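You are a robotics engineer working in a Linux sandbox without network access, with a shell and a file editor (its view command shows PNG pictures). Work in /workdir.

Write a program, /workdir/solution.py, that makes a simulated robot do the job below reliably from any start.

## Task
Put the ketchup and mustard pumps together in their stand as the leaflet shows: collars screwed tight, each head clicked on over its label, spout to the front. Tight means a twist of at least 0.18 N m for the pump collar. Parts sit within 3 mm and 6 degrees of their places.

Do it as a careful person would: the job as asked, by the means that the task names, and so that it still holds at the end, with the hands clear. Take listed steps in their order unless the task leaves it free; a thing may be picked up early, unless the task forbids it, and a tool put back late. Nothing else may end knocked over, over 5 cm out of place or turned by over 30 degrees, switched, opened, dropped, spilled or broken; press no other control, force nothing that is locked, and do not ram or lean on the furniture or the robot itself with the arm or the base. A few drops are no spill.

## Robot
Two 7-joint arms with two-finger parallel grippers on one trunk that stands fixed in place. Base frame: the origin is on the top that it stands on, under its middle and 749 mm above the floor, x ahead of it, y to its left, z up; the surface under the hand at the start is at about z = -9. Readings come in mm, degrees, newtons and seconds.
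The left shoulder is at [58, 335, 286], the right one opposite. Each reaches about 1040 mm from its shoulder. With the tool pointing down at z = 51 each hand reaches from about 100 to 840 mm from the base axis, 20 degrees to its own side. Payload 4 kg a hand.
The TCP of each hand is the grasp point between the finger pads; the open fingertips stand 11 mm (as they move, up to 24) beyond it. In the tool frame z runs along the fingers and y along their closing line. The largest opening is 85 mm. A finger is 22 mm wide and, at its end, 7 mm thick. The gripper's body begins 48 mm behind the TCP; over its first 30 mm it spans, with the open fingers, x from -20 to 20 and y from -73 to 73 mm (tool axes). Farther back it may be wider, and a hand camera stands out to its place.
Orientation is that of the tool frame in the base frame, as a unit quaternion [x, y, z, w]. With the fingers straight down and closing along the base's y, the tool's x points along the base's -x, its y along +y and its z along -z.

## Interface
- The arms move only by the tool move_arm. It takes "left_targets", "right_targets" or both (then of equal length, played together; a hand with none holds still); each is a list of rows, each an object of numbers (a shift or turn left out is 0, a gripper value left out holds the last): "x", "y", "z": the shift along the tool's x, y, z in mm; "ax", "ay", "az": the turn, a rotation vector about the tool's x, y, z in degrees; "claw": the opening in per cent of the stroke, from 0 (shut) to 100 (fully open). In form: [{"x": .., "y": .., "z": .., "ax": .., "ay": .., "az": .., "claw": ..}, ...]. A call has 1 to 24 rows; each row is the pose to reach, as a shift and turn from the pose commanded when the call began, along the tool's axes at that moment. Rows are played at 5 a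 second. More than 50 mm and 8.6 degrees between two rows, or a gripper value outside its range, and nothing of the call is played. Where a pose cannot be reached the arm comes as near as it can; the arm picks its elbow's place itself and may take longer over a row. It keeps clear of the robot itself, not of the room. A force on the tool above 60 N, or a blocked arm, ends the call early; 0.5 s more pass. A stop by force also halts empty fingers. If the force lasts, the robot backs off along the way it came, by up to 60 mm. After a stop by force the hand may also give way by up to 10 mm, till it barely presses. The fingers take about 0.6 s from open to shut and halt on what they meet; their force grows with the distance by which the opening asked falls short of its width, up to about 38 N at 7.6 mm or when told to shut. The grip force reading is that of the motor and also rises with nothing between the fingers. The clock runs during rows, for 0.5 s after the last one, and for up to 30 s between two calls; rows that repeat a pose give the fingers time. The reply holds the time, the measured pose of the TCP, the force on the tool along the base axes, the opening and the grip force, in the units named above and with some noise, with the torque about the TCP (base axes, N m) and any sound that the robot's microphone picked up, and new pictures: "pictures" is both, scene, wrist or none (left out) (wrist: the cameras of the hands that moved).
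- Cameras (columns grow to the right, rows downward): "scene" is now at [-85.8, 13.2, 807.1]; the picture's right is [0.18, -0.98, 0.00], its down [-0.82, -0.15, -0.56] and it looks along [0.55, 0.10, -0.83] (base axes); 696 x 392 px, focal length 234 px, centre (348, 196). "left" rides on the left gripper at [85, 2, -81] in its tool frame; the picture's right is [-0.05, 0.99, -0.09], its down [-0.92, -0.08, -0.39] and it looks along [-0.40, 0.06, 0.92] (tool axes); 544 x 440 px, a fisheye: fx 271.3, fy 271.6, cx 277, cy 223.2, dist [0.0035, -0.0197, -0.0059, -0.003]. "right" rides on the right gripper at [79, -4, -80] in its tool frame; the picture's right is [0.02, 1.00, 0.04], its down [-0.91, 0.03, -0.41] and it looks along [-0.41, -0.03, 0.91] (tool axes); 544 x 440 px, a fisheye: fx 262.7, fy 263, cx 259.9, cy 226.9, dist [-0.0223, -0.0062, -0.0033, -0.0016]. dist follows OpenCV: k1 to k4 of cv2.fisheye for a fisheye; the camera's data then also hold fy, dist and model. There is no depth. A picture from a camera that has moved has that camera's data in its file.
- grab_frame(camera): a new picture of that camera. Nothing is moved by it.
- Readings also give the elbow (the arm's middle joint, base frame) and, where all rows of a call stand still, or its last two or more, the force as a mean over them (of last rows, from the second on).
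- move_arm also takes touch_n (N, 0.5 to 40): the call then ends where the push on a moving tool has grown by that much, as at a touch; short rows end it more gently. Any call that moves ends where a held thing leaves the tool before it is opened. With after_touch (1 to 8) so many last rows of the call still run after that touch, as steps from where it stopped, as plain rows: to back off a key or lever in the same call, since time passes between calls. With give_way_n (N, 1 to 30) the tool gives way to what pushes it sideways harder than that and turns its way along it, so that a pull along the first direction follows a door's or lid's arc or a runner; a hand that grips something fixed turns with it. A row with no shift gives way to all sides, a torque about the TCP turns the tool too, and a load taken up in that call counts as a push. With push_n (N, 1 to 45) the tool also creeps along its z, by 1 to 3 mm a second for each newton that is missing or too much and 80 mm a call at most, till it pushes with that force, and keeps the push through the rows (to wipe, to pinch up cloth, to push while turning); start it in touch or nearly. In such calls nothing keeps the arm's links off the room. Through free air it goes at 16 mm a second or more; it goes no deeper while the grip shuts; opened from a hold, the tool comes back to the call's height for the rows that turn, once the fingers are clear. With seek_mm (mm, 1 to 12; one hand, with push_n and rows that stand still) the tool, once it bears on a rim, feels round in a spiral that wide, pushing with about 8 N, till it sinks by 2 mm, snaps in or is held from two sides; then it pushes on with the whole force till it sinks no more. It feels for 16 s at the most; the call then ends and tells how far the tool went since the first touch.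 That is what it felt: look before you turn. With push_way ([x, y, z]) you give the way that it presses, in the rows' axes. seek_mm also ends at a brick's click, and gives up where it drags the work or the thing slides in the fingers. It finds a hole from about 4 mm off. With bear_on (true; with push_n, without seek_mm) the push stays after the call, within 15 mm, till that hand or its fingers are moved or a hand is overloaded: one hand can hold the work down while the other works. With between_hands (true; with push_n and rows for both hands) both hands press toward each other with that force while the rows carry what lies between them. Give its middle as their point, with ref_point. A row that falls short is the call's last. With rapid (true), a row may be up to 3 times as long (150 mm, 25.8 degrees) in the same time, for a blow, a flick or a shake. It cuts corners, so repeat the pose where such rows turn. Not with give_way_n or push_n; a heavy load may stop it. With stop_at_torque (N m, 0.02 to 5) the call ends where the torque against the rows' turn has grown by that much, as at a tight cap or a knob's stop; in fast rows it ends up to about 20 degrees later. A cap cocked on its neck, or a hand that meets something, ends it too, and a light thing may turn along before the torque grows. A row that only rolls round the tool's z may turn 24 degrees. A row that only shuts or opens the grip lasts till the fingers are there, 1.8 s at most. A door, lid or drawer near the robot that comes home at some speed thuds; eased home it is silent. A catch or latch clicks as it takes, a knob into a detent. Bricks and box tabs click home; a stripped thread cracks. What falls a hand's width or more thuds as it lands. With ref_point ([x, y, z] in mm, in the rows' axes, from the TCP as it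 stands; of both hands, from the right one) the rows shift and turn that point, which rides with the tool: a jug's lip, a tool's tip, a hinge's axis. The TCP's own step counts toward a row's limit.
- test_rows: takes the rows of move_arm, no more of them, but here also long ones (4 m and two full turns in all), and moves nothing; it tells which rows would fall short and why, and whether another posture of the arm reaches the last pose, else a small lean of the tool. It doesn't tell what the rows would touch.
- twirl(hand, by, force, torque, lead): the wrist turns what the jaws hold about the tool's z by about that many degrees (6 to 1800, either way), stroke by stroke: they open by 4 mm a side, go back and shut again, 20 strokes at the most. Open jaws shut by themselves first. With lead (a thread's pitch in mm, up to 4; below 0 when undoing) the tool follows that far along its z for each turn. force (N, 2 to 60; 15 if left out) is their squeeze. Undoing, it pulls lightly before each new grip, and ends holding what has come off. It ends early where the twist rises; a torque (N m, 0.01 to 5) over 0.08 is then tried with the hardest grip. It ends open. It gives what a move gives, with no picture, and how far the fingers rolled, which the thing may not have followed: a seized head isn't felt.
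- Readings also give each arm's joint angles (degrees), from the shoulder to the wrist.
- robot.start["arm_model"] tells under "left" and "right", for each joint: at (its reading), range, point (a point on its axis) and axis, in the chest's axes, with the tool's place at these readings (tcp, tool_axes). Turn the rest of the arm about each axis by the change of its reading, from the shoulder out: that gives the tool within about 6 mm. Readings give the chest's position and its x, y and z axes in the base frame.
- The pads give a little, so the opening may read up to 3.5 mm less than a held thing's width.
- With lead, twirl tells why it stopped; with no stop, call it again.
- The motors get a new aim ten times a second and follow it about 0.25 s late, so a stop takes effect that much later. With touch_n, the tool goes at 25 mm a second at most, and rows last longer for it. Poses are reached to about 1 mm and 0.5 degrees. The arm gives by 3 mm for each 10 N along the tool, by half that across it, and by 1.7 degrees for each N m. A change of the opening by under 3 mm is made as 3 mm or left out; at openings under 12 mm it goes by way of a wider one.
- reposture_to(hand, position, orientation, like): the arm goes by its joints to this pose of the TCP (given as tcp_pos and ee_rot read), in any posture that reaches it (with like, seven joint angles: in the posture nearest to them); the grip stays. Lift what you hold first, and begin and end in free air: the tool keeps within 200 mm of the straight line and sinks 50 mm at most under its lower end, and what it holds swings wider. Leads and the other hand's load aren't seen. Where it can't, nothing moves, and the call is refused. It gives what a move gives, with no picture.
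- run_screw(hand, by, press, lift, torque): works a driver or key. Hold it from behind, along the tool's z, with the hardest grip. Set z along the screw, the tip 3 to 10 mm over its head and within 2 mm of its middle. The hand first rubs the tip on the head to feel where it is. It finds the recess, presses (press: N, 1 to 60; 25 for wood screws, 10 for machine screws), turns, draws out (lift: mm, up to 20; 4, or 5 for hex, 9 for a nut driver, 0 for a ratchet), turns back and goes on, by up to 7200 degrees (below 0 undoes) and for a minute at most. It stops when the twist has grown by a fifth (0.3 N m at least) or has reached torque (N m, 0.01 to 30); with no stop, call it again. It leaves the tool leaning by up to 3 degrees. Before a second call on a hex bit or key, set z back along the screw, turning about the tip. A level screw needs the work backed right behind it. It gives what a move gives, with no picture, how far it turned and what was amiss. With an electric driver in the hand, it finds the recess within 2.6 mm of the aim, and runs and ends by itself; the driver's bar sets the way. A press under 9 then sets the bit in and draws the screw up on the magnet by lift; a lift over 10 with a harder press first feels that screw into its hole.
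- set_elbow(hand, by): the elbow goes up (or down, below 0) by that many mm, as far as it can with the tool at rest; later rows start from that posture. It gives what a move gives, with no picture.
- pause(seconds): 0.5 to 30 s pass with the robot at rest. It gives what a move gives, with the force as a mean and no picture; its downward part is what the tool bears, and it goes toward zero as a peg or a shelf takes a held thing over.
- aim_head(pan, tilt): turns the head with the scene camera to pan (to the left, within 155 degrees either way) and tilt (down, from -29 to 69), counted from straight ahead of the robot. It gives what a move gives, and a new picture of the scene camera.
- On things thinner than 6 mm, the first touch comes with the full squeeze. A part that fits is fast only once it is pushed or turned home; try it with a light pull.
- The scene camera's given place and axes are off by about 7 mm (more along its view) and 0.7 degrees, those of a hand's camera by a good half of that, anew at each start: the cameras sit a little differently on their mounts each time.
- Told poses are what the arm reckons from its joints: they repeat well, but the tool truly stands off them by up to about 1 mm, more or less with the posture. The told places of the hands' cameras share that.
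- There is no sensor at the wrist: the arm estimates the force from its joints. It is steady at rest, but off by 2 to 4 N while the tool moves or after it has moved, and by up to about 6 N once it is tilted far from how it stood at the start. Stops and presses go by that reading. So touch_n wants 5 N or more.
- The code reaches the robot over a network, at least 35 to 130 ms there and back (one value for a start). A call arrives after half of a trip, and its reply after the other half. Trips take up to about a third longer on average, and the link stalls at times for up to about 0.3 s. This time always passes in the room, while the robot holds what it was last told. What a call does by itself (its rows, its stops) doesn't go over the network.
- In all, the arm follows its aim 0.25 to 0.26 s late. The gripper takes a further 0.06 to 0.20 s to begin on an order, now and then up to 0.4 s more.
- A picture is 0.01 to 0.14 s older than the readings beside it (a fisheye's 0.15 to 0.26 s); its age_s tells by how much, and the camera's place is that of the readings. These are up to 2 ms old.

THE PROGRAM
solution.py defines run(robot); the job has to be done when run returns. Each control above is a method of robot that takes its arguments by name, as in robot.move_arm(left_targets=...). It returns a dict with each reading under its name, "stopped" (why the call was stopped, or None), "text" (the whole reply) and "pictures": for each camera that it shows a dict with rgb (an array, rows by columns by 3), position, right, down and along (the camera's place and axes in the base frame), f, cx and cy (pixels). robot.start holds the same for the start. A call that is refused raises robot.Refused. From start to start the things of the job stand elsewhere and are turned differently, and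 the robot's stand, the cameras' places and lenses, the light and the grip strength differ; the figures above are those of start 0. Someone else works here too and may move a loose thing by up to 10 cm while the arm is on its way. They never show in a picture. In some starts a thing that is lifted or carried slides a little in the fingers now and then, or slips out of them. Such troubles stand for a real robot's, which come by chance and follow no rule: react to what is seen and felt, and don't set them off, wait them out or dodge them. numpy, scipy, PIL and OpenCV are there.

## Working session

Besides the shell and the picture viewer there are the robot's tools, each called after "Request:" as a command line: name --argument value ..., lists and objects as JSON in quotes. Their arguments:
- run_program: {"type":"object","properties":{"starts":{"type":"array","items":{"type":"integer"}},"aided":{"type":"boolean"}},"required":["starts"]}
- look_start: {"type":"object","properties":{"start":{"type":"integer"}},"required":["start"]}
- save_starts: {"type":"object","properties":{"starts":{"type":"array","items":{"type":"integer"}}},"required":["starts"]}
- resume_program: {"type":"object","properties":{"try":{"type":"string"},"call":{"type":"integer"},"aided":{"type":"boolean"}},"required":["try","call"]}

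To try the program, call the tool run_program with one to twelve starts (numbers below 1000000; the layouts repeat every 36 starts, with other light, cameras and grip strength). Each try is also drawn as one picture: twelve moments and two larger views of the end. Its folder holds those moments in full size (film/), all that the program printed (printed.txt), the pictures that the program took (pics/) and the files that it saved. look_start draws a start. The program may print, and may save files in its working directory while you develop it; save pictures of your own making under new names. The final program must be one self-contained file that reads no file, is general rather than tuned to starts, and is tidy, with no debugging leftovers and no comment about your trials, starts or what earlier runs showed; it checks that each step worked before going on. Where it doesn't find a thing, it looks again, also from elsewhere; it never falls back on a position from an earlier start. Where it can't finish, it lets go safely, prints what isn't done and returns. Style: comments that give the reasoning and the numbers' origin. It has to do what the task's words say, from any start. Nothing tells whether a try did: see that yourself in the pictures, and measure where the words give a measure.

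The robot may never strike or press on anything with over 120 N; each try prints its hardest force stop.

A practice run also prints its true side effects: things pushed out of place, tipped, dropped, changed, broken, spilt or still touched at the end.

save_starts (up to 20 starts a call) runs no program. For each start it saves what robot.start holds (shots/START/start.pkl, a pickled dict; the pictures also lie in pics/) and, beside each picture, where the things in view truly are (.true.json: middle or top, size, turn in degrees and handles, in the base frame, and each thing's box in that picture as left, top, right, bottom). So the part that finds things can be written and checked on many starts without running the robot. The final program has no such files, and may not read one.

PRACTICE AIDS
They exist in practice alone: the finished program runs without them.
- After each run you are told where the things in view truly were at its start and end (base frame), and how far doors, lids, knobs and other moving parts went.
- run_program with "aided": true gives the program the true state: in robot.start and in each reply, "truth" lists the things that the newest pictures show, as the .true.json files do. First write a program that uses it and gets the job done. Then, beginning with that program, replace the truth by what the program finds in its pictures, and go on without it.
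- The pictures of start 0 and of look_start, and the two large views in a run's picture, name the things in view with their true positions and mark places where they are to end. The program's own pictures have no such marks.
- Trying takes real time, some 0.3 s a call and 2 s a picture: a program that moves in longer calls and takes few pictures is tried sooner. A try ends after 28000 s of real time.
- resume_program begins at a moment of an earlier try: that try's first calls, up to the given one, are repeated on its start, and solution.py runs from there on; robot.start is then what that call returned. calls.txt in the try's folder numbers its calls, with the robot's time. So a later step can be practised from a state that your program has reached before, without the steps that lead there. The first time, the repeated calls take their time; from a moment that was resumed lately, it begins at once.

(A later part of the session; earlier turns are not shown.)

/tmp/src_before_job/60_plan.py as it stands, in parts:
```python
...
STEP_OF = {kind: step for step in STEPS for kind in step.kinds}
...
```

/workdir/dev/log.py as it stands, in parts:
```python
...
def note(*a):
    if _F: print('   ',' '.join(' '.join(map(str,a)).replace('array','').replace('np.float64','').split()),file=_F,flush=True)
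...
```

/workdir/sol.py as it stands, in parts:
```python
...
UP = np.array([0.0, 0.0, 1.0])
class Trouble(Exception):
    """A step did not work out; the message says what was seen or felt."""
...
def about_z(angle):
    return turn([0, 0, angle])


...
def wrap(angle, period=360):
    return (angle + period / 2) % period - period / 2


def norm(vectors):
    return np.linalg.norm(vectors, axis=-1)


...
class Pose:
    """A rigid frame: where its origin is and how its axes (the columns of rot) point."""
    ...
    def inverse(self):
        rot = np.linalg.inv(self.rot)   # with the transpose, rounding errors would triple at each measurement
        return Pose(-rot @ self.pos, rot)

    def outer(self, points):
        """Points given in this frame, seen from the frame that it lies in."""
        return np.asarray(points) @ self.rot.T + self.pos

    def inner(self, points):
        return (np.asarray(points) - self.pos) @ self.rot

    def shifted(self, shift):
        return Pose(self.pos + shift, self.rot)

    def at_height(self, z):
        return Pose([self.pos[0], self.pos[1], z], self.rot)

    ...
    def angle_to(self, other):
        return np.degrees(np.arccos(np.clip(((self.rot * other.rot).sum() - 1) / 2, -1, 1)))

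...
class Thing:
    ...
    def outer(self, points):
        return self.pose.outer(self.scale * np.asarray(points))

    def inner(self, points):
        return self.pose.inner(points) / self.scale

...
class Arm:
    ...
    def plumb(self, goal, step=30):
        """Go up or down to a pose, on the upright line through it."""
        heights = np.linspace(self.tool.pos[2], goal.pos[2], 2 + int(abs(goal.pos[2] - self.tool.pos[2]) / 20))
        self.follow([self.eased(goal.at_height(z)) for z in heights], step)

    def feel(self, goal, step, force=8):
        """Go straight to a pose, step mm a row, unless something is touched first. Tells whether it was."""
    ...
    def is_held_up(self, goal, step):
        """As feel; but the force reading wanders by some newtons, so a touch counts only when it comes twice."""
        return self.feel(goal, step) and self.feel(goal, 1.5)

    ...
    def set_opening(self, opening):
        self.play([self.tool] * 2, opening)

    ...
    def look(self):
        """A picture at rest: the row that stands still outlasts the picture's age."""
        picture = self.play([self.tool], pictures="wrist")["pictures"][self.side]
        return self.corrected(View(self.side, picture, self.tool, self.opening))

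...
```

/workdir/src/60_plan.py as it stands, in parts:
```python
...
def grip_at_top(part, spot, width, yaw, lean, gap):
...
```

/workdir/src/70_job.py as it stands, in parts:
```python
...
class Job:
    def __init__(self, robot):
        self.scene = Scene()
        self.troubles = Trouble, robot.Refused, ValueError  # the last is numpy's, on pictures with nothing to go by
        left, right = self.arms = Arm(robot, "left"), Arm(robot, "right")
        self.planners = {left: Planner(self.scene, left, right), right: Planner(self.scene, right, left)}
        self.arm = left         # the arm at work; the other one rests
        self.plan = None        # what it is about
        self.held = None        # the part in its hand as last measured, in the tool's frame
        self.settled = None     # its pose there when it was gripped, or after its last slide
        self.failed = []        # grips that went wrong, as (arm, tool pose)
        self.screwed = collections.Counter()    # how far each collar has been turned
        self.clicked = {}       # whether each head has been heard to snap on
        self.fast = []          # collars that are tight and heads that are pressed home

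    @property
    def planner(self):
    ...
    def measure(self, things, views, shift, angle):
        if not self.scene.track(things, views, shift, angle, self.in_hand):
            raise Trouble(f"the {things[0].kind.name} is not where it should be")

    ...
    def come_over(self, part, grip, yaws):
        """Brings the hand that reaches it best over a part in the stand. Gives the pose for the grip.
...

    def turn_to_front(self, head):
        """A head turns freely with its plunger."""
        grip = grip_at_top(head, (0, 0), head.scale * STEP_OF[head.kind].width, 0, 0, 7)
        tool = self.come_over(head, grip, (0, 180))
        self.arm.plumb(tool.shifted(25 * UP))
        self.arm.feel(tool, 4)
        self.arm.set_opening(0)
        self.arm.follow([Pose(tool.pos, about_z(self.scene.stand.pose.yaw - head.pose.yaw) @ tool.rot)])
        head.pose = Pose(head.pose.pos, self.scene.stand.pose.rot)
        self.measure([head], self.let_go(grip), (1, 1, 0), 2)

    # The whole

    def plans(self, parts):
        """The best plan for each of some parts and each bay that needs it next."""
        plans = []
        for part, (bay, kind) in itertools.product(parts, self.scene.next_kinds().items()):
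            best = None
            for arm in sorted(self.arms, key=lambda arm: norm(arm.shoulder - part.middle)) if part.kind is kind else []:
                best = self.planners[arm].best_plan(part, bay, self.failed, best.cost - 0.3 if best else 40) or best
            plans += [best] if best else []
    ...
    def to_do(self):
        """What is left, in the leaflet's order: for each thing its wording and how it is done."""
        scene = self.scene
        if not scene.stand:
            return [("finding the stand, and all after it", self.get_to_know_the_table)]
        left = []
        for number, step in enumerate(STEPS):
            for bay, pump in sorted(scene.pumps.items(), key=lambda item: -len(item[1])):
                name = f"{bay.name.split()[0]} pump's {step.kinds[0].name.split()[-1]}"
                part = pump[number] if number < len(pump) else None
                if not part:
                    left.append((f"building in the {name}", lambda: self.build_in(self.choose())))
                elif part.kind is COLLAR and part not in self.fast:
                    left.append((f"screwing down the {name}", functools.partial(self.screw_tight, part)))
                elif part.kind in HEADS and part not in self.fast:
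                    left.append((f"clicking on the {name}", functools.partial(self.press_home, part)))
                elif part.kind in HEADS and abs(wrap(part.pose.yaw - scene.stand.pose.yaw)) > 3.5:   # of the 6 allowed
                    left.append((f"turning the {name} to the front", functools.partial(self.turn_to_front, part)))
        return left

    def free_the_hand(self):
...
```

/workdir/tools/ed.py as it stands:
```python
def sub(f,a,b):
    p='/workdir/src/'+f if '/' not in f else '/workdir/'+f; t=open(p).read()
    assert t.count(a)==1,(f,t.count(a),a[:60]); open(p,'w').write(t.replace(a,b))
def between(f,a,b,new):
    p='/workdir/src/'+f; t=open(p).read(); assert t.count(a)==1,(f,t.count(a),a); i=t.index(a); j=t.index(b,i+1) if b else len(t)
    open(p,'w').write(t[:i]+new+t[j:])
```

```bash
cd /workdir && python3 - <<'P'
import sys; sys.path.insert(0,'tools')
from ed import *
between('70_job.py','    def turn_to_front(self, head):','    # The whole\n','''    def set_straight(self, bay):
        """Brings a head over the middle of its bay, spout to the front.

        It turns freely with its plunger, and the pressing drags a pump to the end of its play, some 2 mm off.
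        """
        scene, head = self.scene, self.scene.pumps[bay][-1]
        grip = grip_at_top(head, (0, 0), head.scale * STEP_OF[head.kind].width, 0, 0, 7)
        marks = np.array([(0, 0, 0), (38, 0, 0)])   # its axis and the middle of its length
        for share in (0.5, 0.6, 0.75, 1):   # of the 3 mm and 6 degrees allowed; the camera judges to about 0.5 mm
            tool = self.come_over(head, grip, (0, 180))
            self.measure([scene.stand], [self.arm.look()], (1.2, 1.2, 0), 0.7)
            seat = scene.seat(head.kind, bay).at_height(head.pose.pos[2])
            off = norm(seat.outer(marks) - head.pose.outer(marks)).max()
            note("CENTRED" if off < 3 * share else "ASKEW", seat.inner(head.pose.outer(marks))[:, :2].round(1).tolist())  # DEBUG
            if off < 3 * share and head.pose.angle_to(seat) < 6 * share:
                self.straight.append(bay)
                return
            self.arm.plumb(tool.shifted(25 * UP))
            if not self.arm.is_held_up(tool, 4):
                self.arm.set_opening(0)
                self.arm.feel(seat @ head.pose.inverse() @ tool, 0.7)   # by touch, so as not to drag the stand along
                self.arm.set_opening(grip.opening)
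                head.pose = Pose(head.pose.pos, about_z(self.arm.tool.yaw - tool.yaw) @ head.pose.rot)
            self.arm.plumb(self.arm.tool.shifted(70 * UP))
        raise Trouble(f"the {head.kind.name} stays {off:.0f} mm off its place")

''')
sub('70_job.py','''                elif part.kind in HEADS and abs(wrap(part.pose.yaw - scene.stand.pose.yaw)) > 3.5:   # of the 6 allowed
                    left.append((f"turning the {name} to the front", functools.partial(self.turn_to_front, part)))
        return left
''','''        return left + [(f"setting the {bay.name} straight", functools.partial(self.set_straight, bay))
                       for bay in scene.pumps if bay not in self.straight]
''')
sub('70_job.py','''        self.fast = []          # collars that are tight and heads that are pressed home
''','''        self.fast = []          # collars that are tight and heads that are pressed home
        self.straight = []      # bays whose head has been seen to sit true
''')
P
sed -n 60,175p src/60_plan.py; tools/build.sh dev/log.py
```

```text
            for spot, width, yaw, cost in holds for gap in (7, 4.5)]


def shifting_grips(part):
    """More ways to hold a head or a fallen rod, good enough to move and turn it.

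    Near the table the hand can swing only so far between taking and putting down. So a head is
    righted in stages: by its hub from its top onto its rim, by its flat faces onto its hub's
    edge, and from there upright by its spout.
    """
    holds = []  # where the pads' middle line crosses the part, its width there, and the tool's axes
    if part.kind in HEADS and part.pose.tilt > 135:     # a leaning pad's corner goes 13 deeper; the hub is 12 long
        holds = [((0, 0, z), 23.5, about_x(180) @ hand_down(yaw, lean))
                 for z in (-2.5, -4) for yaw in range(0, 360, 18) for lean in LEANS]
    elif part.kind in HEADS:
        places = [((0, 0, 13.75), 27.5, roll) for roll in (90, 270)]
        places += [((x, 0, 19), 10, roll) for x in (34, 55) for roll in range(0, 360, 9)]
        holds = [(spot, width, about_x(roll) @ hand_down(yaw, lean))
                 for spot, width, roll in places for yaw in (0, 180) for lean in (0, -20, 20)]
    elif part.fallen and not part.kind.symmetry:
        holds = [((0, 0, z), 2 * prism.outline.radius, hand_down(yaw, lean + more))
                 for z in part.kind.height * np.linspace(0.07, 0.93, 7)
                 for prism in part.kind.prisms if prism.bottom < z < prism.top
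                 for yaw, lean in ((0, 90), (180, -90)) for more in range(-40, 41, 20)]
    choices = []
    for (spot, width, rot), gap in itertools.product(holds, (7, 3)):
        grip = Grip(part, Pose(part.scale * np.array(spot), rot) @ Pose(7 * UP), part.scale * width, gap)
        # The tips should go 7 past the middle. A round thing that they barely pass is squeezed out like a pip.
        choices.append(((gap < 7) + grip.lift ** 2 / 2 + norm(part.outer(spot) - part.middle) / 20, grip))
    return choices


@functools.lru_cache(None)
def hand_cloud(opening):
    """The hand's surface, thinned to one point in each 5 mm cell; the outermost, which lie lowest, are kept."""
    points = np.vstack(hand_pieces(opening))
    points = points[np.argsort(-abs(points[:, :2]).sum(1) - points[:, 2])]
    return points[np.unique(np.rint(points / 5), axis=0, return_index=True)[1]]


def height_of_hand(pose, opening):
    """How low the hand comes behind its pads; they alone may touch the table."""
    cloud = hand_cloud(round(opening))
    return pose.outer(cloud[cloud[:, 2] < -15])[:, 2].min()


def least_tilt(part, grip):
    """How near to upright a part can be put down with a grip, the hand 10 mm clear of the table."""
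    for rest in RESTS[part.kind]:
        tool = rest @ grip.tool
        if tool.lean < MOST_LEAN - 5 and height_of_hand(tool, grip.opening) > 10:
            return rest.tilt
    return part.pose.tilt


def clearance(points, obstacles, enough):
    """The least distance between points and obstacles, as far as it is under enough."""
    low, high = points.min(0), points.max(0)
    for thing in obstacles:
        middle, extent = thing.middle, thing.extent + max(enough, 0)
        if norm(np.clip(middle, low, high) - middle) < extent:
            near = points[((points - middle) ** 2).sum(1) < extent ** 2]
            enough = thing.distance(near).min(initial=enough)
    return enough


def squeeze_cost(room):
    """Nothing for 9 mm of room or more; under 1.5 mm, which is how well things are measured, it won't do."""
    return max(9 - room, 0) ** 2 / 7 if room > 1.5 else np.inf


class Planner:
    """Chooses grips and ways for one arm."""

    def __init__(self, scene, arm, other):
        self.scene, self.arm = scene, arm
        foot = Pose(other.shoulder, about_z(other.sign * REST_AZIMUTH)).at_height(0)
        self.robot_parts = [MAST, Thing(ARM_FOOT, foot, 1), Thing(RESTING_ARM, foot, 1)]
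        self.own_foot = Thing(ARM_FOOT, Pose(arm.shoulder).at_height(0), 1)

    def room(self, pose, opening, held=None, but=(), enough=9):
        """How far the hand, what it holds (given in the tool's frame) and the arm's links stay off everything."""
        obstacles, cloud = self.scene.things(*but) + self.robot_parts, hand_cloud(round(opening))
        over_table = height_of_hand(pose, opening) - self.scene.floor - TRAY_FLOOR
        if held:
            cloud = np.vstack([cloud, held.skin])
        # The links are 46 mm in radius, and the elbow may stray from where it is reckoned.
        return min(over_table, clearance(pose.outer(cloud), obstacles + [self.own_foot], enough),
                   clearance(self.arm.links(pose), obstacles, enough + 56) - 56)

    def strain(self, pose):
        """The cost of working at a pose: a wrist rolled far, a wrist or elbow so straight that small moves
        spin it, or a hand that crosses the table's middle by over 250 mm and crowds the resting arm."""
        if not self.arm.reaches([pose, pose.shifted(20 * UP)]):
            return np.inf
        twist, bend, roll = abs(self.arm.posture(pose)[4:])
        stretch, across = norm(self.arm.wrist(pose)), -self.arm.sign * pose.pos[1]
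        return (roll / 150 + (max(roll, twist, 125) - 125) / 8 + max(20 - bend, 0) / 5 + max(stretch - 715, 0) / 7
                + max(across - 250, 0) / 20)

    def way(self, start, end, opening, held=None, margin=MARGINS[1]):
        """Up, across and down: three paths, the middle one above any loose part and clear of all by the margin.

        There are two detours: forward out from between the robot's feet, where there is no room to turn;
        and with the hand straightened, since one that leans far may not get round with its wrist.
        """
        hang = 25 if not held else max(25, end.pos[2] - end.outer(held.skin)[:, 2].min())
        heights = np.arange(max(start.pos[2], end.pos[2], self.scene.floor + 145 + hang), 480, 30)
        forwards = {False, min(start.pos[0], end.pos[0]) < CLEAR_OF_FEET}
        for straighten, forward, z in itertools.product((False, True), sorted(forwards), heights):
            corners = [start.at_height(z), end.at_height(z)]
            if straighten or forward:
                corners[1:1] = [Pose(corner.pos + (forward * max(CLEAR_OF_FEET - corner.pos[0], 0), 0, 0),
                                     hand_down(corner.yaw) if straighten else corner.rot) for corner in corners]
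            across = [pose for a, b in zip(corners, corners[1:]) for pose in self.arm.arc(a, b)]
            down = self.arm.arc(corners[-1], end)
```

Request:
run_program --starts '[66,67,70,71,165,98,223,100]' --aided true

```text
start 66: the program ran to its end; ended at 1131 s after 713 calls; force stops 0; side effects: none; picture: runs/035_start66/film.png
truly, at the start (base frame, mm): sauce jar middle [786.0, -307.0, 43.0], turned 135.0 degrees; pump lid middle [528.0, -165.0, 9.0], turned -47.0 degrees; pump barrel middle [583.0, -294.0, 54.0], turned -128.0 degrees; pump spring middle [719.0, -186.0, 28.0], turned 9.0 degrees; pump plunger middle [581.0, -195.0, 46.0], turned -138.0 degrees; sauce jar middle [136.0, 263.0, 43.0], turned 146.0 degrees; pump lid middle [289.0, 135.0, 13.0], turned -48.0 degrees; pump barrel middle [377.0, 100.0, 54.0], turned 152.0 degrees; pump spring middle [447.0, 176.0, 25.0], turned 50.0 degrees; pump plunger middle [323.0, 267.0, 46.0], turned 143.0 degrees; pump collar middle [756.0, -114.0, 13.0], turned -31.0 degrees; ketchup pump head middle [788.0, -191.0, 17.0], turned 135.0 degrees; pump collar middle [370.0, 288.0, 13.0], turned 164.0 degrees; mustard pump head middle [295.0, 302.0, 17.0], turned 135.0 degrees; mustard pump tray middle [296.0, 213.0, 10.0], turned 135.0 degrees; sauce pump stand middle [466.0, -17.0, 25.0], turned 134.0 degrees
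truly, at the end (base frame, mm): sauce jar middle [434.0, 17.0, 50.0], turned 135.0 degrees; pump lid middle [497.0, -51.0, 102.0], turned -46.0 degrees; pump plunger middle [498.0, -51.0, 118.0], turned -123.0 degrees; sauce jar middle [498.0, -51.0, 50.0], turned 134.0 degrees; pump lid middle [433.0, 17.0, 102.0], turned -45.0 degrees; pump plunger middle [434.0, 17.0, 118.0], turned 130.0 degrees; pump collar middle [433.0, 17.0, 117.0], turned 133.0 degrees; ketchup pump head middle [524.0, -26.0, 167.0], turned 134.0 degrees; pump collar middle [497.0, -51.0, 117.0], turned -64.0 degrees; mustard pump head middle [460.0, 43.0, 167.0], turned 134.0 degrees; sauce pump leaflet middle [461.0, -446.0, 123.0], turned 142.0 degrees
Both pumps are put together.

start 67: the program ran to its end; ended at 1063 s after 697 calls; force stops 0; side effects: none; picture: runs/035_start67/film.png
truly, at the start (base frame, mm): sauce jar middle [679.0, -295.0, 47.0], turned -44.0 degrees; pump lid middle [622.0, -222.0, 13.0], turned -63.0 degrees; pump barrel middle [523.0, -188.0, 53.0], turned -30.0 degrees; pump spring middle [489.0, -252.0, 25.0], turned 131.0 degrees; pump plunger middle [707.0, -186.0, 46.0], turned -172.0 degrees; sauce jar middle [106.0, 212.0, 47.0], turned -47.0 degrees; pump lid middle [168.0, 156.0, 13.0], turned 130.0 degrees; pump barrel middle [277.0, 86.0, 53.0], turned 61.0 degrees; pump spring middle [428.0, 183.0, 25.0], turned -26.0 degrees; pump plunger middle [231.0, 220.0, 46.0], turned -36.0 degrees; pump collar middle [702.0, -101.0, 13.0], turned -80.0 degrees; ketchup pump head middle [770.0, -212.0, 18.0], turned 136.0 degrees; pump collar middle [247.0, 269.0, 13.0], turned 175.0 degrees; mustard pump head middle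 [192.0, 301.0, 17.0], turned 133.0 degrees; sauce pump leaflet middle [408.0, -462.0, 120.0], turned 118.0 degrees; mustard pump tray middle [189.0, 213.0, 10.0], turned 133.0 degrees
truly, at the end (base frame, mm): sauce jar middle [391.0, -18.0, 50.0], turned -48.0 degrees; pump lid middle [451.0, -89.0, 101.0], turned -49.0 degrees; pump plunger middle [451.0, -88.0, 117.0], turned -160.0 degrees; sauce jar middle [452.0, -89.0, 50.0], turned -49.0 degrees; pump lid middle [391.0, -18.0, 101.0], turned 132.0 degrees; pump plunger middle [392.0, -18.0, 117.0], turned -48.0 degrees; pump collar middle [451.0, -89.0, 116.0], turned -101.0 degrees; ketchup pump head middle [478.0, -65.0, 165.0], turned 130.0 degrees; pump collar middle [391.0, -18.0, 116.0], turned 128.0 degrees; mustard pump head middle [418.0, 6.0, 166.0], turned 133.0 degrees; sauce pump leaflet middle [408.0, -462.0, 120.0], turned 118.0 degrees
Both pumps are put together.

start 70: the program ran to its end; ended at 1093 s after 729 calls; force stops 0; side effects: none; picture: runs/035_start70/film.png
truly, at the start (base frame, mm): sauce jar middle [692.0, -353.0, 46.0], turned -51.0 degrees; pump lid middle [581.0, -206.0, 14.0], turned -74.0 degrees; pump barrel middle [509.0, -136.0, 57.0], turned -43.0 degrees; pump spring middle [465.0, -176.0, 26.0], turned 140.0 degrees; pump plunger middle [673.0, -160.0, 49.0], turned 90.0 degrees; sauce jar middle [157.0, 206.0, 50.0], turned -37.0 degrees; pump lid middle [232.0, 164.0, 14.0], turned -30.0 degrees; pump barrel middle [360.0, 153.0, 57.0], turned -88.0 degrees; pump spring middle [147.0, 331.0, 26.0], turned -111.0 degrees; pump plunger middle [266.0, 254.0, 49.0], turned -6.0 degrees; pump collar middle [712.0, -138.0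, 14.0], turned -170.0 degrees; ketchup pump head middle [739.0, -189.0, 19.0], turned 135.0 degrees; pump collar middle [315.0, 304.0, 14.0], turned -113.0 degrees; mustard pump head middle [228.0, 315.0, 19.0], turned 143.0 degrees; sauce pump leaflet middle [470.0, -424.0, 128.0], turned 144.0 degrees; sauce pump stand middle [410.0, -19.0, 26.0], turned 138.0 degrees
truly, at the end (base frame, mm): sauce jar middle [373.0, 13.0, 53.0], turned -41.0 degrees; pump lid middle [372.0, 13.0, 108.0], turned -41.0 degrees; pump plunger middle [446.0, -52.0, 124.0], turned 112.0 degrees; sauce jar middle [446.0, -52.0, 53.0], turned -41.0 degrees; pump lid middle [446.0, -52.0, 108.0], turned -41.0 degrees; pump plunger middle [373.0, 13.0, 125.0], turned -19.0 degrees; pump collar middle [372.0, 13.0, 123.0], turned 82.0 degrees; ketchup pump head middle [471.0, -23.0, 175.0], turned 139.0 degrees; pump collar middle [446.0, -52.0, 123.0], turned 51.0 degrees; mustard pump head middle [399.0, 41.0, 175.0], turned 138.0 degrees; sauce pump leaflet middle [470.0, -424.0, 128.0], turned 144.0 degrees
Both pumps are put together.

start 71: the program ran to its end; ended at 1025 s after 710 calls; force stops 0; side effects: none; picture: runs/035_start71/film.png
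truly, at the start (base frame, mm): sauce jar middle [698.0, -295.0, 40.0], turned -26.0 degrees; pump lid middle [616.0, -241.0, 6.0], turned 14.0 degrees; pump barrel middle [620.0, -29.0, 47.0], turned 78.0 degrees; pump spring middle [511.0, -184.0, 18.0], turned 154.0 degrees; pump plunger middle [237.0, 80.0, 39.0], turned 118.0 degrees; sauce jar middle [150.0, 161.0, 40.0], turned -42.0 degrees; pump lid middle [334.0, 61.0, 2.0], turned -43.0 degrees; pump barrel middle [110.0, 250.0, 47.0], turned -101.0 degrees; pump spring middle [669.0, -175.0, 22.0], turned 154.0 degrees; pump plunger middle [250.0, 176.0, 39.0], turned 64.0 degrees; pump collar middle [691.0, -132.0, 6.0], turned -72.0 degrees; ketchup pump head middle [758.0, -187.0, 11.0], turned 154.0 degrees; pump collar middle [415.0, 154.0, 2.0], turned -106.0 degrees; mustard pump head middle [227.0, 259.0, 11.0], turned 138.0 degrees; sauce pump leaflet middle [393.0, -439.0, 116.0], turned 141.0 degrees; sauce pump stand middle [418.0, -51.0, 18.0], turned 135.0 degrees
truly, at the end (base frame, mm): sauce jar middle [385.0, -19.0, 43.0], turned -44.0 degrees; pump lid middle [451.0, -84.0, 95.0], turned -44.0 degrees; pump plunger middle [451.0, -83.0, 111.0], turned 139.0 degrees; sauce jar middle [451.0, -83.0, 43.0], turned -44.0 degrees; pump lid middle [384.0, -19.0, 95.0], turned -44.0 degrees; pump barrel middle [384.0, -19.0, 62.0], turned -88.0 degrees; pump plunger middle [384.0, -19.0, 111.0], turned 63.0 degrees; pump collar middle [384.0, -19.0, 110.0], turned 60.0 degrees; ketchup pump head middle [476.0, -57.0, 160.0], turned 136.0 degrees; pump collar middle [451.0, -84.0, 110.0], turned -94.0 degrees; mustard pump head middle [410.0, 8.0, 159.0], turned 136.0 degrees; sauce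 pump leaflet middle [393.0, -439.0, 116.0], turned 141.0 degrees
Both pumps are put together.

start 165: the program ran to its end; ended at 1124 s after 794 calls; force stops 0; side effects: none; picture: runs/035_start165/film.png
truly, at the start (base frame, mm): sauce jar middle [615.0, -319.0, 45.0], turned -58.0 degrees; pump lid middle [573.0, -231.0, 10.0], turned -50.0 degrees; pump barrel middle [630.0, -89.0, 52.0], turned 18.0 degrees; pump spring middle [673.0, -263.0, 26.0], turned -50.0 degrees; pump plunger middle [673.0, -228.0, 44.0], turned 74.0 degrees; sauce jar middle [170.0, 183.0, 45.0], turned -53.0 degrees; pump lid middle [230.0, 102.0, 10.0], turned -94.0 degrees; pump barrel middle [285.0, 15.0, 52.0], turned -39.0 degrees; pump spring middle [199.0, 296.0, 22.0], turned -62.0 degrees; pump plunger middle [286.0, 198.0, 44.0], turned -110.0 degrees; pump collar middle [730.0, -214.0, 10.0], turned 138.0 degrees; ketchup pump head middle [771.0, -333.0, 6.0], turned 123.0 degrees; pump collar middle [349.0, 219.0, 10.0], turned 73.0 degrees; mustard pump head middle [268.0, 266.0, 15.0], turned 127.0 degrees; sauce pump stand middle [398.0, -87.0, 22.0], turned 124.0 degrees; mustard pump tray middle [256.0, 175.0, 7.0], turned 127.0 degrees
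truly, at the end (base frame, mm): sauce jar middle [425.0, -127.0, 48.0], turned -56.0 degrees; pump lid middle [424.0, -127.0, 102.0], turned -56.0 degrees; pump plunger middle [371.0, -47.0, 119.0], turned 107.0 degrees; sauce jar middle [371.0, -47.0, 48.0], turned -55.0 degrees; pump lid middle [371.0, -47.0, 102.0], turned -56.0 degrees; pump barrel middle [371.0, -47.0, 67.0], turned -38.0 degrees; pump plunger middle [425.0, -127.0, 119.0], turned -133.0 degrees; pump collar middle [371.0, -47.0, 117.0], turned -121.0 degrees; ketchup pump head middle [456.0, -105.0, 169.0], turned 125.0 degrees; pump collar middle [424.0, -127.0, 117.0], turned 162.0 degrees; mustard pump head middle [402.0, -25.0, 169.0], turned 124.0 degrees; sauce pump leaflet middle [336.0, -467.0, 125.0], turned 146.0 degrees
Both pumps are put together.

start 98: the program ran to its end; ended at 1070 s after 714 calls; force stops 0; side effects: none; picture: runs/035_start98/film.png
truly, at the start (base frame, mm): sauce jar middle [633.0, -325.0, 42.0], turned 132.0 degrees; pump lid middle [540.0, -265.0, 6.0], turned 99.0 degrees; pump barrel middle [595.0, -56.0, 48.0], turned -106.0 degrees; pump spring middle [504.0, -157.0, 19.0], turned -85.0 degrees; pump plunger middle [638.0, -216.0, 41.0], turned -55.0 degrees; sauce jar middle [124.0, 202.0, 42.0], turned -46.0 degrees; pump lid middle [185.0, 118.0, 6.0], turned -46.0 degrees; pump barrel middle [240.0, 8.0, 48.0], turned -157.0 degrees; pump spring middle [423.0, 166.0, 19.0], turned 149.0 degrees; pump plunger middle [245.0, 211.0, 41.0], turned 168.0 degrees; pump collar middle [657.0, -163.0, 6.0], turned -151.0 degrees; ketchup pump head middle [763.0, -339.0, 3.0], turned 61.0 degrees; pump collar middle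 [303.0, 241.0, 6.0], turned -85.0 degrees; mustard pump head middle [226.0, 278.0, 11.0], turned 128.0 degrees; sauce pump stand middle [390.0, -58.0, 19.0], turned 131.0 degrees; mustard pump tray middle [214.0, 188.0, 4.0], turned 127.0 degrees
truly, at the end (base frame, mm): sauce jar middle [358.0, -22.0, 44.0], turned 131.0 degrees; pump lid middle [420.0, -95.0, 98.0], turned 132.0 degrees; pump barrel middle [358.0, -23.0, 63.0], turned -91.0 degrees; pump spring middle [357.0, -23.0, 39.0], turned -61.0 degrees; pump plunger middle [421.0, -94.0, 114.0], turned -46.0 degrees; sauce jar middle [421.0, -95.0, 44.0], turned -49.0 degrees; pump lid middle [358.0, -23.0, 98.0], turned -49.0 degrees; pump barrel middle [420.0, -95.0, 63.0], turned -145.0 degrees; pump plunger middle [358.0, -22.0, 114.0], turned 143.0 degrees; pump collar middle [358.0, -23.0, 113.0], turned 97.0 degrees; ketchup pump head middle [449.0, -70.0, 164.0], turned 131.0 degrees; pump collar middle [420.0, -95.0, 113.0], turned 163.0 degrees; mustard pump head middle [386.0, 2.0, 163.0], turned 130.0 degrees; sauce pump leaflet middle [382.0, -447.0, 120.0], turned 148.0 degrees
Both pumps are put together.

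start 223: the program ran to its end; ended at 1059 s after 739 calls; force stops 0; side effects: none; picture: runs/035_start223/film.png
truly, at the start (base frame, mm): sauce jar middle [650.0, -267.0, 44.0], turned -54.0 degrees; pump lid middle [605.0, -199.0, 10.0], turned -42.0 degrees; pump barrel middle [656.0, -124.0, 54.0], turned -24.0 degrees; pump spring middle [697.0, -192.0, 26.0], turned 91.0 degrees; pump plunger middle [670.0, -87.0, 43.0], turned 28.0 degrees; sauce jar middle [197.0, 148.0, 44.0], turned -46.0 degrees; pump lid middle [363.0, 54.0, 6.0], turned -38.0 degrees; pump barrel middle [242.0, 56.0, 54.0], turned 17.0 degrees; pump spring middle [213.0, 324.0, 22.0], turned -35.0 degrees; pump plunger middle [313.0, 186.0, 43.0], turned -78.0 degrees; pump collar middle [749.0, -134.0, 10.0], turned -109.0 degrees; ketchup pump head middle [841.0, -281.0, 7.0], turned -9.0 degrees; pump collar middle [306.0, 235.0, 10.0], turned -22.0 degrees; mustard pump head middle [263.0, 254.0, 15.0], turned 136.0 degrees; sauce pump stand middle [444.0, -65.0, 22.0], turned 139.0 degrees; ketchup pump tray middle [667.0, -194.0, 7.0], turned 131.0 degrees
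truly, at the end (base frame, mm): sauce jar middle [408.0, -35.0, 47.0], turned -41.0 degrees; pump lid middle [478.0, -95.0, 99.0], turned -41.0 degrees; pump barrel middle [478.0, -95.0, 66.0], turned -7.0 degrees; pump spring middle [479.0, -94.0, 41.0], turned 68.0 degrees; pump plunger middle [478.0, -94.0, 115.0], turned 48.0 degrees; sauce jar middle [479.0, -95.0, 47.0], turned -41.0 degrees; pump lid middle [407.0, -35.0, 99.0], turned -41.0 degrees; pump barrel middle [407.0, -35.0, 66.0], turned 34.0 degrees; pump plunger middle [408.0, -34.0, 115.0], turned -87.0 degrees; pump collar middle [407.0, -35.0, 114.0], turned -83.0 degrees; ketchup pump head middle [501.0, -67.0, 164.0], turned 139.0 degrees; pump collar middle [478.0, -95.0, 113.0], turned -93.0 degrees; mustard pump head middle [432.0, -7.0, 163.0], turned 138.0 degrees; sauce pump leaflet middle [430.0, -484.0, 118.0], turned 130.0 degrees
Setback: the jar is not where it should be.
Both pumps are put together.

start 100: the program ran to its end; ended at 2919 s after 1773 calls; force stops 0; side effects: none; picture: runs/035_start100/film.png
truly, at the start (base frame, mm): sauce jar middle [429.0, -172.0, 51.0], turned -98.0 degrees; pump lid middle [443.0, -71.0, 15.0], turned 43.0 degrees; pump barrel middle [669.0, -130.0, 57.0], turned -169.0 degrees; pump spring middle [393.0, 26.0, 27.0], turned -2.0 degrees; pump plunger middle [539.0, -129.0, 50.0], turned 15.0 degrees; sauce jar middle [508.0, 494.0, 51.0], turned -89.0 degrees; pump lid middle [509.0, 402.0, 15.0], turned -77.0 degrees; pump barrel middle [386.0, 405.0, 57.0], turned 95.0 degrees; pump spring middle [546.0, 583.0, 27.0], turned -68.0 degrees; pump plunger middle [599.0, 459.0, 50.0], turned -109.0 degrees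; pump collar middle [631.0, 15.0, 11.0], turned 24.0 degrees; ketchup pump head middle [555.0, -198.0, 20.0], turned 82.0 degrees; pump collar middle [650.0, 433.0, 15.0], turned 127.0 degrees; mustard pump head middle [636.0, 504.0, 20.0], turned 91.0 degrees; sauce pump leaflet middle [176.0, -53.0, 126.0], turned 94.0 degrees; ketchup pump tray middle [500.0, -123.0, 12.0], turned 82.0 degrees
truly, at the end (base frame, mm): sauce jar middle [482.0, 134.0, 53.0], turned -96.0 degrees; pump lid middle [491.0, 230.0, 108.0], turned 85.0 degrees; pump plunger middle [491.0, 229.0, 124.0], turned 39.0 degrees; sauce jar middle [491.0, 230.0, 53.0], turned -96.0 degrees; pump lid middle [483.0, 135.0, 108.0], turned -96.0 degrees; pump plunger middle [483.0, 134.0, 124.0], turned -145.0 degrees; pump collar middle [491.0, 230.0, 123.0], turned -107.0 degrees; ketchup pump head middle [521.0, 131.0, 175.0], turned 85.0 degrees; pump collar middle [483.0, 135.0, 123.0], turned -35.0 degrees; mustard pump head middle [636.0, 504.0, 19.0], turned 91.0 degrees; mustard pump tray middle [573.0, 437.0, 12.0], turned 91.0 degrees
Setback: the right arm did not get through: stopped in row 5 (right hand): the held thing left the tool; the commanded pose is now the measured one.
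Setback: no mustard head is in sight and in reach.
Setback: no mustard head is in sight and in reach.
Setback: no mustard head is in sight and in reach.
Setback: no mustard head is in sight and in reach.
Setback: no mustard head is in sight and in reach.
Setback: no mustard head is in sight and in reach.
Setback: no mustard head is in sight and in reach.
Setback: no mustard head is in sight and in reach.
Setback: no mustard head is in sight and in reach.
Setback: no mustard head is in sight and in reach.
Not done: building in the mustard pump's head; setting the mustard head straight; setting the ketchup head straight.
```

```bash
cd /workdir; python3 tools/final_off.py 035 -v; grep -h -E "CENTRED|ASKEW" runs/035_*/log.txt | tr '\n' ';' | sed 's/  */ /g'; echo; grep -n -E "PLAN .*head|SETBACK|credible" runs/035_start100/log.txt | cut -c1-260 | tail -60 | head -50
```

```text
035_start165 sc 0.984 stand moved [0. 0.] 0.0 heads [array([1.1, 1.1, 2. , 1. ]), array([1.1, 0.8, 2. , 0. ])] [35.0, 108.0, 27.0]
035_start223 sc 0.945 stand moved [0. 0.] 0.0 heads [array([0.4, 2.2, 1. , 0. ]), array([ 0.5,  0.6,  1. , -1. ])] [33.0, 104.0, 26.0]
/035_start66 sc 0.952 stand moved [0. 0.] 0.0 heads [array([-0.2,  0.1,  1. ,  0. ]), array([1.7, 0.5, 2. , 0. ])] [34.0, 105.0, 26.0]
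/035_start67 sc 0.943 stand moved [1. 0.] 0.0 heads [array([-1. ,  0.6,  2. , -1. ]), array([0.3, 0.8, 1. , 2. ])] [33.0, 103.0, 26.0]
/035_start70 sc 0.996 stand moved [0. 0.] 0.0 heads [array([0.5, 1. , 1. , 1. ]), array([-0.1, -0.7,  2. ,  0. ])] [35.0, 109.0, 27.0]
/035_start71 sc 0.949 stand moved [0. 0.] 0.0 heads [array([1.2, 1.5, 1. , 1. ]), array([0.5, 0.7, 2. , 1. ])] [34.0, 104.0, 26.0]
/035_start98 sc 0.971 stand moved [0. 0.] 0.0 heads [array([ 0.3, -0. ,  2. ,  0. ]), array([-0.1,  0.2,  2. , -1. ])] [34.0, 107.0, 27.0]
        forward lateral outward z tilt yaw
jar      14 mean [-0.3  0.  -0.  55.9  0.   0.5] sd [0.6 0.4 0.4 0.4 0.  0.5] r max 1.1, >3: 0
lid      14 mean [ -0.9   0.4  -0.1 110.8   0.    0.5] sd [0.6 0.4 0.6 0.5 0.  0.5] r max 2.0, >3: 0
barrel   14 mean [-0.9  0.4 -0.3 75.5  0.   5.3] sd [ 0.8  0.6  0.6  0.4  0.  48.4] r max 2.4, >3: 0
spring   14 mean [-0.8  0.2 -0.3 49.8  0.   4.6] sd [ 1.2  0.7  0.7  0.4  0.  41. ] r max 2.6, >3: 0
plunger  14 mean [ -0.2   0.4  -0.3 127.6   1.2  -8.4] sd [ 0.6  0.6  0.6  0.5  0.4 48.2] r max 1.9, >3: 0
collar   14 mean [ -0.9   0.4  -0.1 126.3   0.  -33.1] sd [ 0.6  0.4  0.6  0.3  0.  36.6] r max 2.0, >3: 0
head     14 mean [  0.4   0.6  -0.3 178.8   1.6   0.2] sd [0.6 0.7 0.9 0.5 0.5 0.9] r max 2.2, >3: 0
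 ASKEW [[2.8, 0.4], [40.8, 1.1]]; CENTRED [[1.5, 0.1], [39.5, 0.1]]; ASKEW [[2.9, -0.5], [40.9, -1.0]]; CENTRED [[0.7, -0.7], [38.7, -0.7]]; ASKEW [[2.0, 0.1], [40.0, 0.1]]; CENTRED [[0.3, 0.7], [38.3, 0.3]]; ASKEW [[2.0, -1.2], [40.0, -0.9]]; CENTRED [[0.2, 0.3], [38.2, 0.4]]; ASKEW [[2.2, -0.1], [40.2, 0.3]]; CENTRED [[1.5, 0.4], [39.5, 0.1]]; ASKEW [[2.4, -1.6], [40.4, -1.9]]; CENTRED [[-0.3, 0.2], [37.7, 0.2]]; CENTRED [[0.9, 0.0], [38.9, 1.2]]; ASKEW [[1.8, 0.3], [39.8, 0.1]]; CENTRED [[0.5, -0.8], [38.5, -0.9]]; ASKEW [[3.2, -0.1], [41.2, -0.0]]; ASKEW [[2.2, 0.1], [40.2, -0.2]]; CENTRED [[1.2, -0.4], [39.2, -0.7]]; ASKEW [[3.4, 0.2], [41.4, -0.4]]; CENTRED [[1.2, 0.4], [39.2, 0.6]]; ASKEW [[2.3, 0.4], [40.3, 0.4]]; CENTRED [[0.8, 0.3], [38.8, 0.6]]; ASKEW [[2.5, -0.0], [40.5, -0.4]]; CENTRED [[0.6, -0.1], [38.6, -0.2]]; ASKEW [[1.8, 0.6], [39.8, 0.7]]; CENTRED [[0.5, 0.8], [38.5, 0.5]]; ASKEW [[1.6, 0.8], [39.6, 1.1]]; ASKEW [[1.5, 1.1], [39.5, 1.0]]; CENTRED [[0.5, 0.2], [38.5, 0.5]];
1263:    credible mustard head []
1264:    credible mustard head []
1265:    credible mustard head []
1266:    credible tray [(([ 499., -124., 3.]), 0, (1.18)), (([ 589., -138., 4.]), 0, (0.51)), (([ 381., -107., 4.]), 0, (0.54))]
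1267:    credible tray socket [(([547., -67., 14.]), 0, (1.04)), (([ 540., -133., 13.]), 0, (0.53))]
1268:    credible tray socket [(([ 538., -130., 9.]), 0, (1.04)), (([606., -75., 9.]), 0, (0.85))]
1269:    credible tray socket [(([ 537., -130., 9.]), 0, (1.23)), (([607., -77., 9.]), 0, (1.1))]
1325:    credible mustard head []
1326:    credible mustard head [(([599., 504., 20.]), 2, (0.56)), (([599., 504., 31.]), 176, (0.53))]
1327:    credible mustard head [(([599., 504., 20.]), 2, (0.56)), (([599., 504., 31.]), 176, (0.53))]
1328:    credible tray [(([572., 438., 2.]), 0, (0.95)), (([ 499., -124., 3.]), 0, (1.13))]
1329:    credible tray socket [(([547., -67., 14.]), 0, (1.02)), (([612., 375., 14.]), 0, (0.98))]
1330:    credible tray socket [(([611., 438., 9.]), 0, (0.96)), (([ 537., -129., 9.]), 0, (1.05)), (([606., -76., 10.]), 0, (0.9)), (([672., 376., 10.]), 0, (0.82))]
1331:    credible tray socket [(([611., 438., 7.]), 0, (1.02)), (([ 537., -130., 8.]), 0, (1.2)), (([606., -76., 8.]), 0, (1.05)), (([672., 376., 9.]), 0, (1.19))]
1332:    SETBACK no mustard head is in sight and in reach
1341:    credible mustard head []
1342:    credible mustard head []
1343:    credible mustard head []
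1344:    credible tray [(([ 499., -124., 3.]), 0, (1.18)), (([ 382., -107., 4.]), 0, (0.55))]
1345:    credible tray socket [(([547., -68., 14.]), 0, (1.0)), (([ 537., -133., 14.]), 0, (0.55))]
1346:    credible tray socket [(([ 538., -130., 9.]), 0, (1.03)), (([607., -75., 9.]), 0, (0.89))]
1347:    credible tray socket [(([606., -76., 9.]), 0, (1.07)), (([ 538., -130., 9.]), 0, (1.31))]
1405:    credible mustard head []
1406:    credible mustard head [(([599., 504., 21.]), 2, (0.55)), (([600., 504., 31.]), 176, (0.53))]
1407:    credible mustard head [(([599., 504., 21.]), 2, (0.55)), (([600., 504., 31.]), 176, (0.53))]
1408:    credible tray [(([572., 437., 2.]), 0, (1.01)), (([ 499., -124., 3.]), 0, (1.09))]
1409:    credible tray socket [(([547., -67., 14.]), 0, (0.99)), (([612., 375., 14.]), 0, (0.98))]
1410:    credible tray socket [(([611., 438., 9.]), 0, (0.96)), (([ 538., -130., 9.]), 0, (1.02)), (([606., -75., 10.]), 0, (0.85)), (([672., 376., 10.]), 0, (0.84))]
1411:    credible tray socket [(([611., 438., 7.]), 0, (1.01)), (([ 538., -130., 9.]), 0, (1.39)), (([606., -76., 8.]), 0, (1.01)), (([672., 376., 9.]), 0, (1.18))]
1412:    SETBACK no mustard head is in sight and in reach
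1423:    credible mustard head []
1424:    credible mustard head []
1425:    credible mustard head []
1426:    credible tray [(([ 499., -124., 3.]), 0, (1.18)), (([ 592., -138., 4.]), 0, (0.5)), (([ 376., -106., 4.]), 0, (0.53))]
1427:    credible tray socket [(([547., -67., 14.]), 0, (1.02)), (([ 538., -133., 13.]), 0, (0.52))]
1428:    credible tray socket [(([ 537., -129., 9.]), 0, (1.04)), (([607., -75., 9.]), 0, (0.89))]
1429:    credible tray socket [(([ 538., -129., 9.]), 0, (1.4)), (([607., -76., 9.]), 0, (1.06))]
1485:    credible mustard head []
1486:    credible mustard head [(([599., 503., 21.]), 2, (0.59)), (([600., 503., 30.]), 176, (0.55))]
1487:    credible mustard head [(([599., 503., 21.]), 2, (0.59)), (([599., 504., 22.]), 8, (0.5)), (([600., 503., 30.]), 176, (0.55))]
1488:    credible tray [(([572., 437., 3.]), 0, (1.02)), (([ 499., -124., 3.]), 0, (1.16))]
1489:    credible tray socket [(([611., 375., 14.]), 0, (1.04)), (([547., -67., 14.]), 0, (1.01)), (([ 537., -131., 15.]), 0, (0.51))]
1490:    credible tray socket [(([611., 438., 8.]), 0, (0.95)), (([ 537., -129., 8.]), 0, (1.04)), (([606., -75., 10.]), 0, (0.86)), (([672., 376., 10.]), 0, (0.82))]
1491:    credible tray socket [(([611., 438., 8.]), 0, (1.45)), (([ 538., -129., 8.]), 0, (1.34)), (([672., 376., 8.]), 0, (1.11)), (([606., -76., 9.]), 0, (1.03))]
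1492:    SETBACK no mustard head is in sight and in reach
1501:    credible mustard head []
1502:    credible mustard head []
1503:    credible mustard head []
1504:    credible tray [(([ 499., -124., 3.]), 0, (1.2)), (([ 382., -107., 3.]), 0, (0.55))]
1505:    credible tray socket [(([547., -67., 14.]), 0, (1.04)), (([ 537., -131., 14.]), 0, (0.55))]
```

```bash
cd /workdir && grep -n -E "PLAN|SETBACK|credible mustard|credible ketchup|labels" runs/035_start100/log.txt | cut -c1-200 | head -50; cat src/10_view.py | sed -n 1,95p
```

```text
63:    labels [np.float32(0.006), np.float32(0.006), np.float32(0.465), np.float32(0.0)] 0.9847796070098216
68:    credible mustard head [(([600., 504., 20.]), 2, (0.55))]
69:    credible ketchup head [(([ 518., -193., 20.]), 2, (0.86)), (([ 518., -190., 25.]), 56, (0.66)), (([ 517., -197., 24.]), 58, (0.58)), (([ 517., -196., 25.]), 86, (0.5)), (([ 518., -194., 30.]), 
72:    credible mustard head [(([600., 503., 20.]), 2, (0.59)), (([600., 504., 30.]), 177, (0.51))]
129:    credible mustard head [(([599., 504., 22.]), 2, (0.56)), (([599., 503., 31.]), 177, (0.51))]
130:    credible mustard head [(([599., 504., 22.]), 2, (0.56)), (([599., 503., 31.]), 177, (0.51))]
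185:    credible mustard head [(([599., 504., 21.]), 2, (0.58)), (([599., 504., 31.]), 176, (0.54))]
186:    credible mustard head [(([599., 504., 21.]), 2, (0.58)), (([599., 504., 31.]), 176, (0.54))]
191:    PLAN jar right ketchup head cost 0.6 lean 0/0 width 56 open 70
228:    PLAN jar left mustard head cost 0.2 lean 0/0 width 56 open 70
267:    PLAN lid left mustard head cost 0.1 lean 0/0 width 35 open 49
306:    PLAN lid left ketchup head cost 0.1 lean 0/0 width 35 open 49
345:    PLAN barrel left mustard head cost 0.1 lean 0/0 width 32 open 46
383:    PLAN barrel right ketchup head cost 0.1 lean 0/0 width 32 open 46
399:    SETBACK the right arm did not get through: stopped in row 5 (right hand): the held thing left the tool; the commanded pose is now the measured one
413:    credible mustard head []
414:    credible mustard head []
476:    credible mustard head [(([599., 504., 21.]), 2, (0.59)), (([599., 504., 30.]), 176, (0.54))]
477:    credible mustard head [(([599., 504., 21.]), 2, (0.59)), (([599., 504., 30.]), 176, (0.54))]
482:    PLAN barrel right ketchup head cost 0.1 lean 0/0 width 32 open 46
521:    PLAN spring left ketchup head cost 0.0 lean 0/0 width 18 open 32
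559:    PLAN spring left mustard head cost 0.1 lean 0/0 width 18 open 32
595:    PLAN plunger left ketchup head cost 0.0 lean 0/0 width 12 open 26
635:    PLAN plunger left mustard head cost 0.1 lean 0/0 width 12 open 26
675:    PLAN collar left mustard head cost 0.1 lean 0/0 width 44 open 58
732:    PLAN collar left ketchup head cost 0.2 lean 0/0 width 44 open 58
789:    PLAN ketchup head right ketchup head cost 0.7 lean 2/0 width 34 open 48
853:    SETBACK no mustard head is in sight and in reach
864:    credible mustard head []
865:    credible mustard head []
866:    credible mustard head []
925:    credible mustard head []
926:    credible mustard head [(([599., 504., 21.]), 2, (0.59)), (([599., 504., 31.]), 176, (0.54))]
927:    credible mustard head [(([599., 504., 21.]), 2, (0.59)), (([599., 504., 31.]), 176, (0.54))]
932:    SETBACK no mustard head is in sight and in reach
943:    credible mustard head []
944:    credible mustard head []
945:    credible mustard head []
1005:    credible mustard head []
1006:    credible mustard head [(([599., 504., 20.]), 2, (0.57)), (([599., 504., 31.]), 176, (0.54))]
1007:    credible mustard head [(([599., 504., 20.]), 2, (0.57)), (([599., 504., 31.]), 176, (0.54))]
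1012:    SETBACK no mustard head is in sight and in reach
1021:    credible mustard head []
1022:    credible mustard head []
1023:    credible mustard head []
1085:    credible mustard head []
1086:    credible mustard head [(([599., 504., 21.]), 2, (0.57)), (([599., 504., 31.]), 176, (0.53))]
1087:    credible mustard head [(([599., 504., 21.]), 2, (0.57)), (([599., 504., 31.]), 176, (0.53))]
1092:    SETBACK no mustard head is in sight and in reach
1103:    credible mustard head []
# ---------------------------------------------------------------- pictures

LENS_ANGLE = 1.0    # rad; the fisheye pictures are black from a little beyond this on


class View:
    """A picture of a hand's fisheye camera, with the pose and the opening of that hand."""

    def __init__(self, side, picture, tool, opening):
        self.side, self.tool, self.opening = side, tool, opening
        self.rgb = np.ascontiguousarray(picture["rgb"], np.uint8)
        axes = np.array([picture["right"], picture["down"], picture["along"]], float).T
        self.told = Pose(picture["position"], Rotation.from_matrix(axes).as_matrix())
        self.camera, self.white = self.told, None
        self.focal = np.array([picture["f"], picture["fy"]], float)
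        # The told centre counts from the picture's corner, OpenCV from the first pixel's middle.
        self.centre = np.array([picture["cx"], picture["cy"]], float) - 0.5
        self.dist = np.array(picture["dist"], float)

    def _stretch(self, angle):
        k, a2 = self.dist, angle * angle
        return 1 + a2 * (k[0] + a2 * (k[1] + a2 * (k[2] + a2 * k[3])))

    def pixels(self, points):
        """Where base-frame points show. The lens ends near 1.2 rad; the cap keeps its model sane."""
        local = self.camera.inner(points)
        radius = np.hypot(local[..., 0], local[..., 1]) + 1e-9
        angle = np.minimum(np.arctan2(radius, local[..., 2]), 1.35)
        return self.centre + self.focal * local[..., :2] * (angle * self._stretch(angle) / radius)[..., None]

    def rays(self, pixels):
        """Unit lines of sight through pixels, in the camera's axes."""
        flat = (pixels - self.centre) / self.focal
        angle = radius = norm(flat)
        for _ in range(8):
            angle = np.minimum(radius / self._stretch(angle), 1.35)
        return np.concatenate([unit(flat) * np.sin(angle)[..., None], np.cos(angle)[..., None]], -1)

    def colours(self, pixels):
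        """Colours at a two-dimensional array of pixel places; a well lit white thing gives about 1."""
        return cv2.remap(self.rgb, pixels.astype(np.float32), None, cv2.INTER_CUBIC) / self.white

    def ribs(self, pixels, stride):
        """In place of the colours: how much they waver within a stride (in pixels), both ahead and behind."""
        colours = np.array([self.colours(pixels + share * stride) for share in np.linspace(-1, 1, 15)])
        wavering = abs(np.diff(colours, axis=0))
        return np.minimum(wavering[:7].sum(0), wavering[7:].sum(0))

    def free_distance(self):
        """For each pixel, how far it is from the hand, the lens's circle and the picture's border."""
        rows, columns = np.indices(self.rgb.shape[:2])
        radius = norm((np.stack([columns, rows], -1) - self.centre) / self.focal)
        mask = (radius < LENS_ANGLE * self._stretch(LENS_ANGLE)).astype(np.uint8)
        mask[[0, -1]] = mask[:, [0, -1]] = 0
        for piece in hand_pieces(round(self.opening))[:PIECES_IN_SIGHT]:
            cv2.fillConvexPoly(mask, cv2.convexHull(np.rint(self.pixels(self.tool.outer(piece))).astype(np.int32)), 0)
        return cv2.distanceTransform(mask, cv2.DIST_L2, 3)

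    def shows(self, pixels, margin=3):
        """Whether the room shows at these pixel places."""
        columns, rows = np.moveaxis(np.clip(np.rint(pixels).astype(int), 0, np.array(self.rgb.shape[1::-1]) - 1), -1, 0)
        return self.free_distance[rows, columns] > margin


def ramp(value, none, full):
    return np.clip((value - none) / (full - none), 0, 1)


class Tone:
    """A family of colours: a hue (red over green, green over blue), its play, and a range of brightness."""

    def __init__(self, hue, play, darkest, brightest):
        self.hue, self.play, self.darkest, self.brightest = hue, play, darkest, brightest

    def __call__(self, colours):
        """How well colours belong to the family, from 0 to 1."""
        red, green, blue = np.moveaxis(colours, -1, 0)
        level = np.maximum(np.maximum(red, green), blue)
        off = ((red - green) / (level + 0.1) - self.hue[0]) ** 2 + ((green - blue) / (level + 0.1) - self.hue[1]) ** 2
        return (np.exp(-off / (2 * self.play ** 2))
                * ramp(level, self.darkest - 0.2, self.darkest) * ramp(level, self.brightest + 0.2, self.brightest))


WHITE = Tone((0, 0), 0.1, 0.75, 9)
STEEL = Tone((0.02, 0.02), 0.1, 0.5, 9)
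COILS = Tone((0.03, 0.06), 0.12, 0.5, 9)    # steel with the table showing through
DARK = Tone((0, 0), 0.12, 0, 0.5)
TEAL = Tone((-0.26, -0.07), 0.13, 0.2, 9)
YELLOW = Tone((0.15, 0.62), 0.2, 0.5, 9)
RED = Tone((0.62, 0.03), 0.2, 0.4, 9)
```

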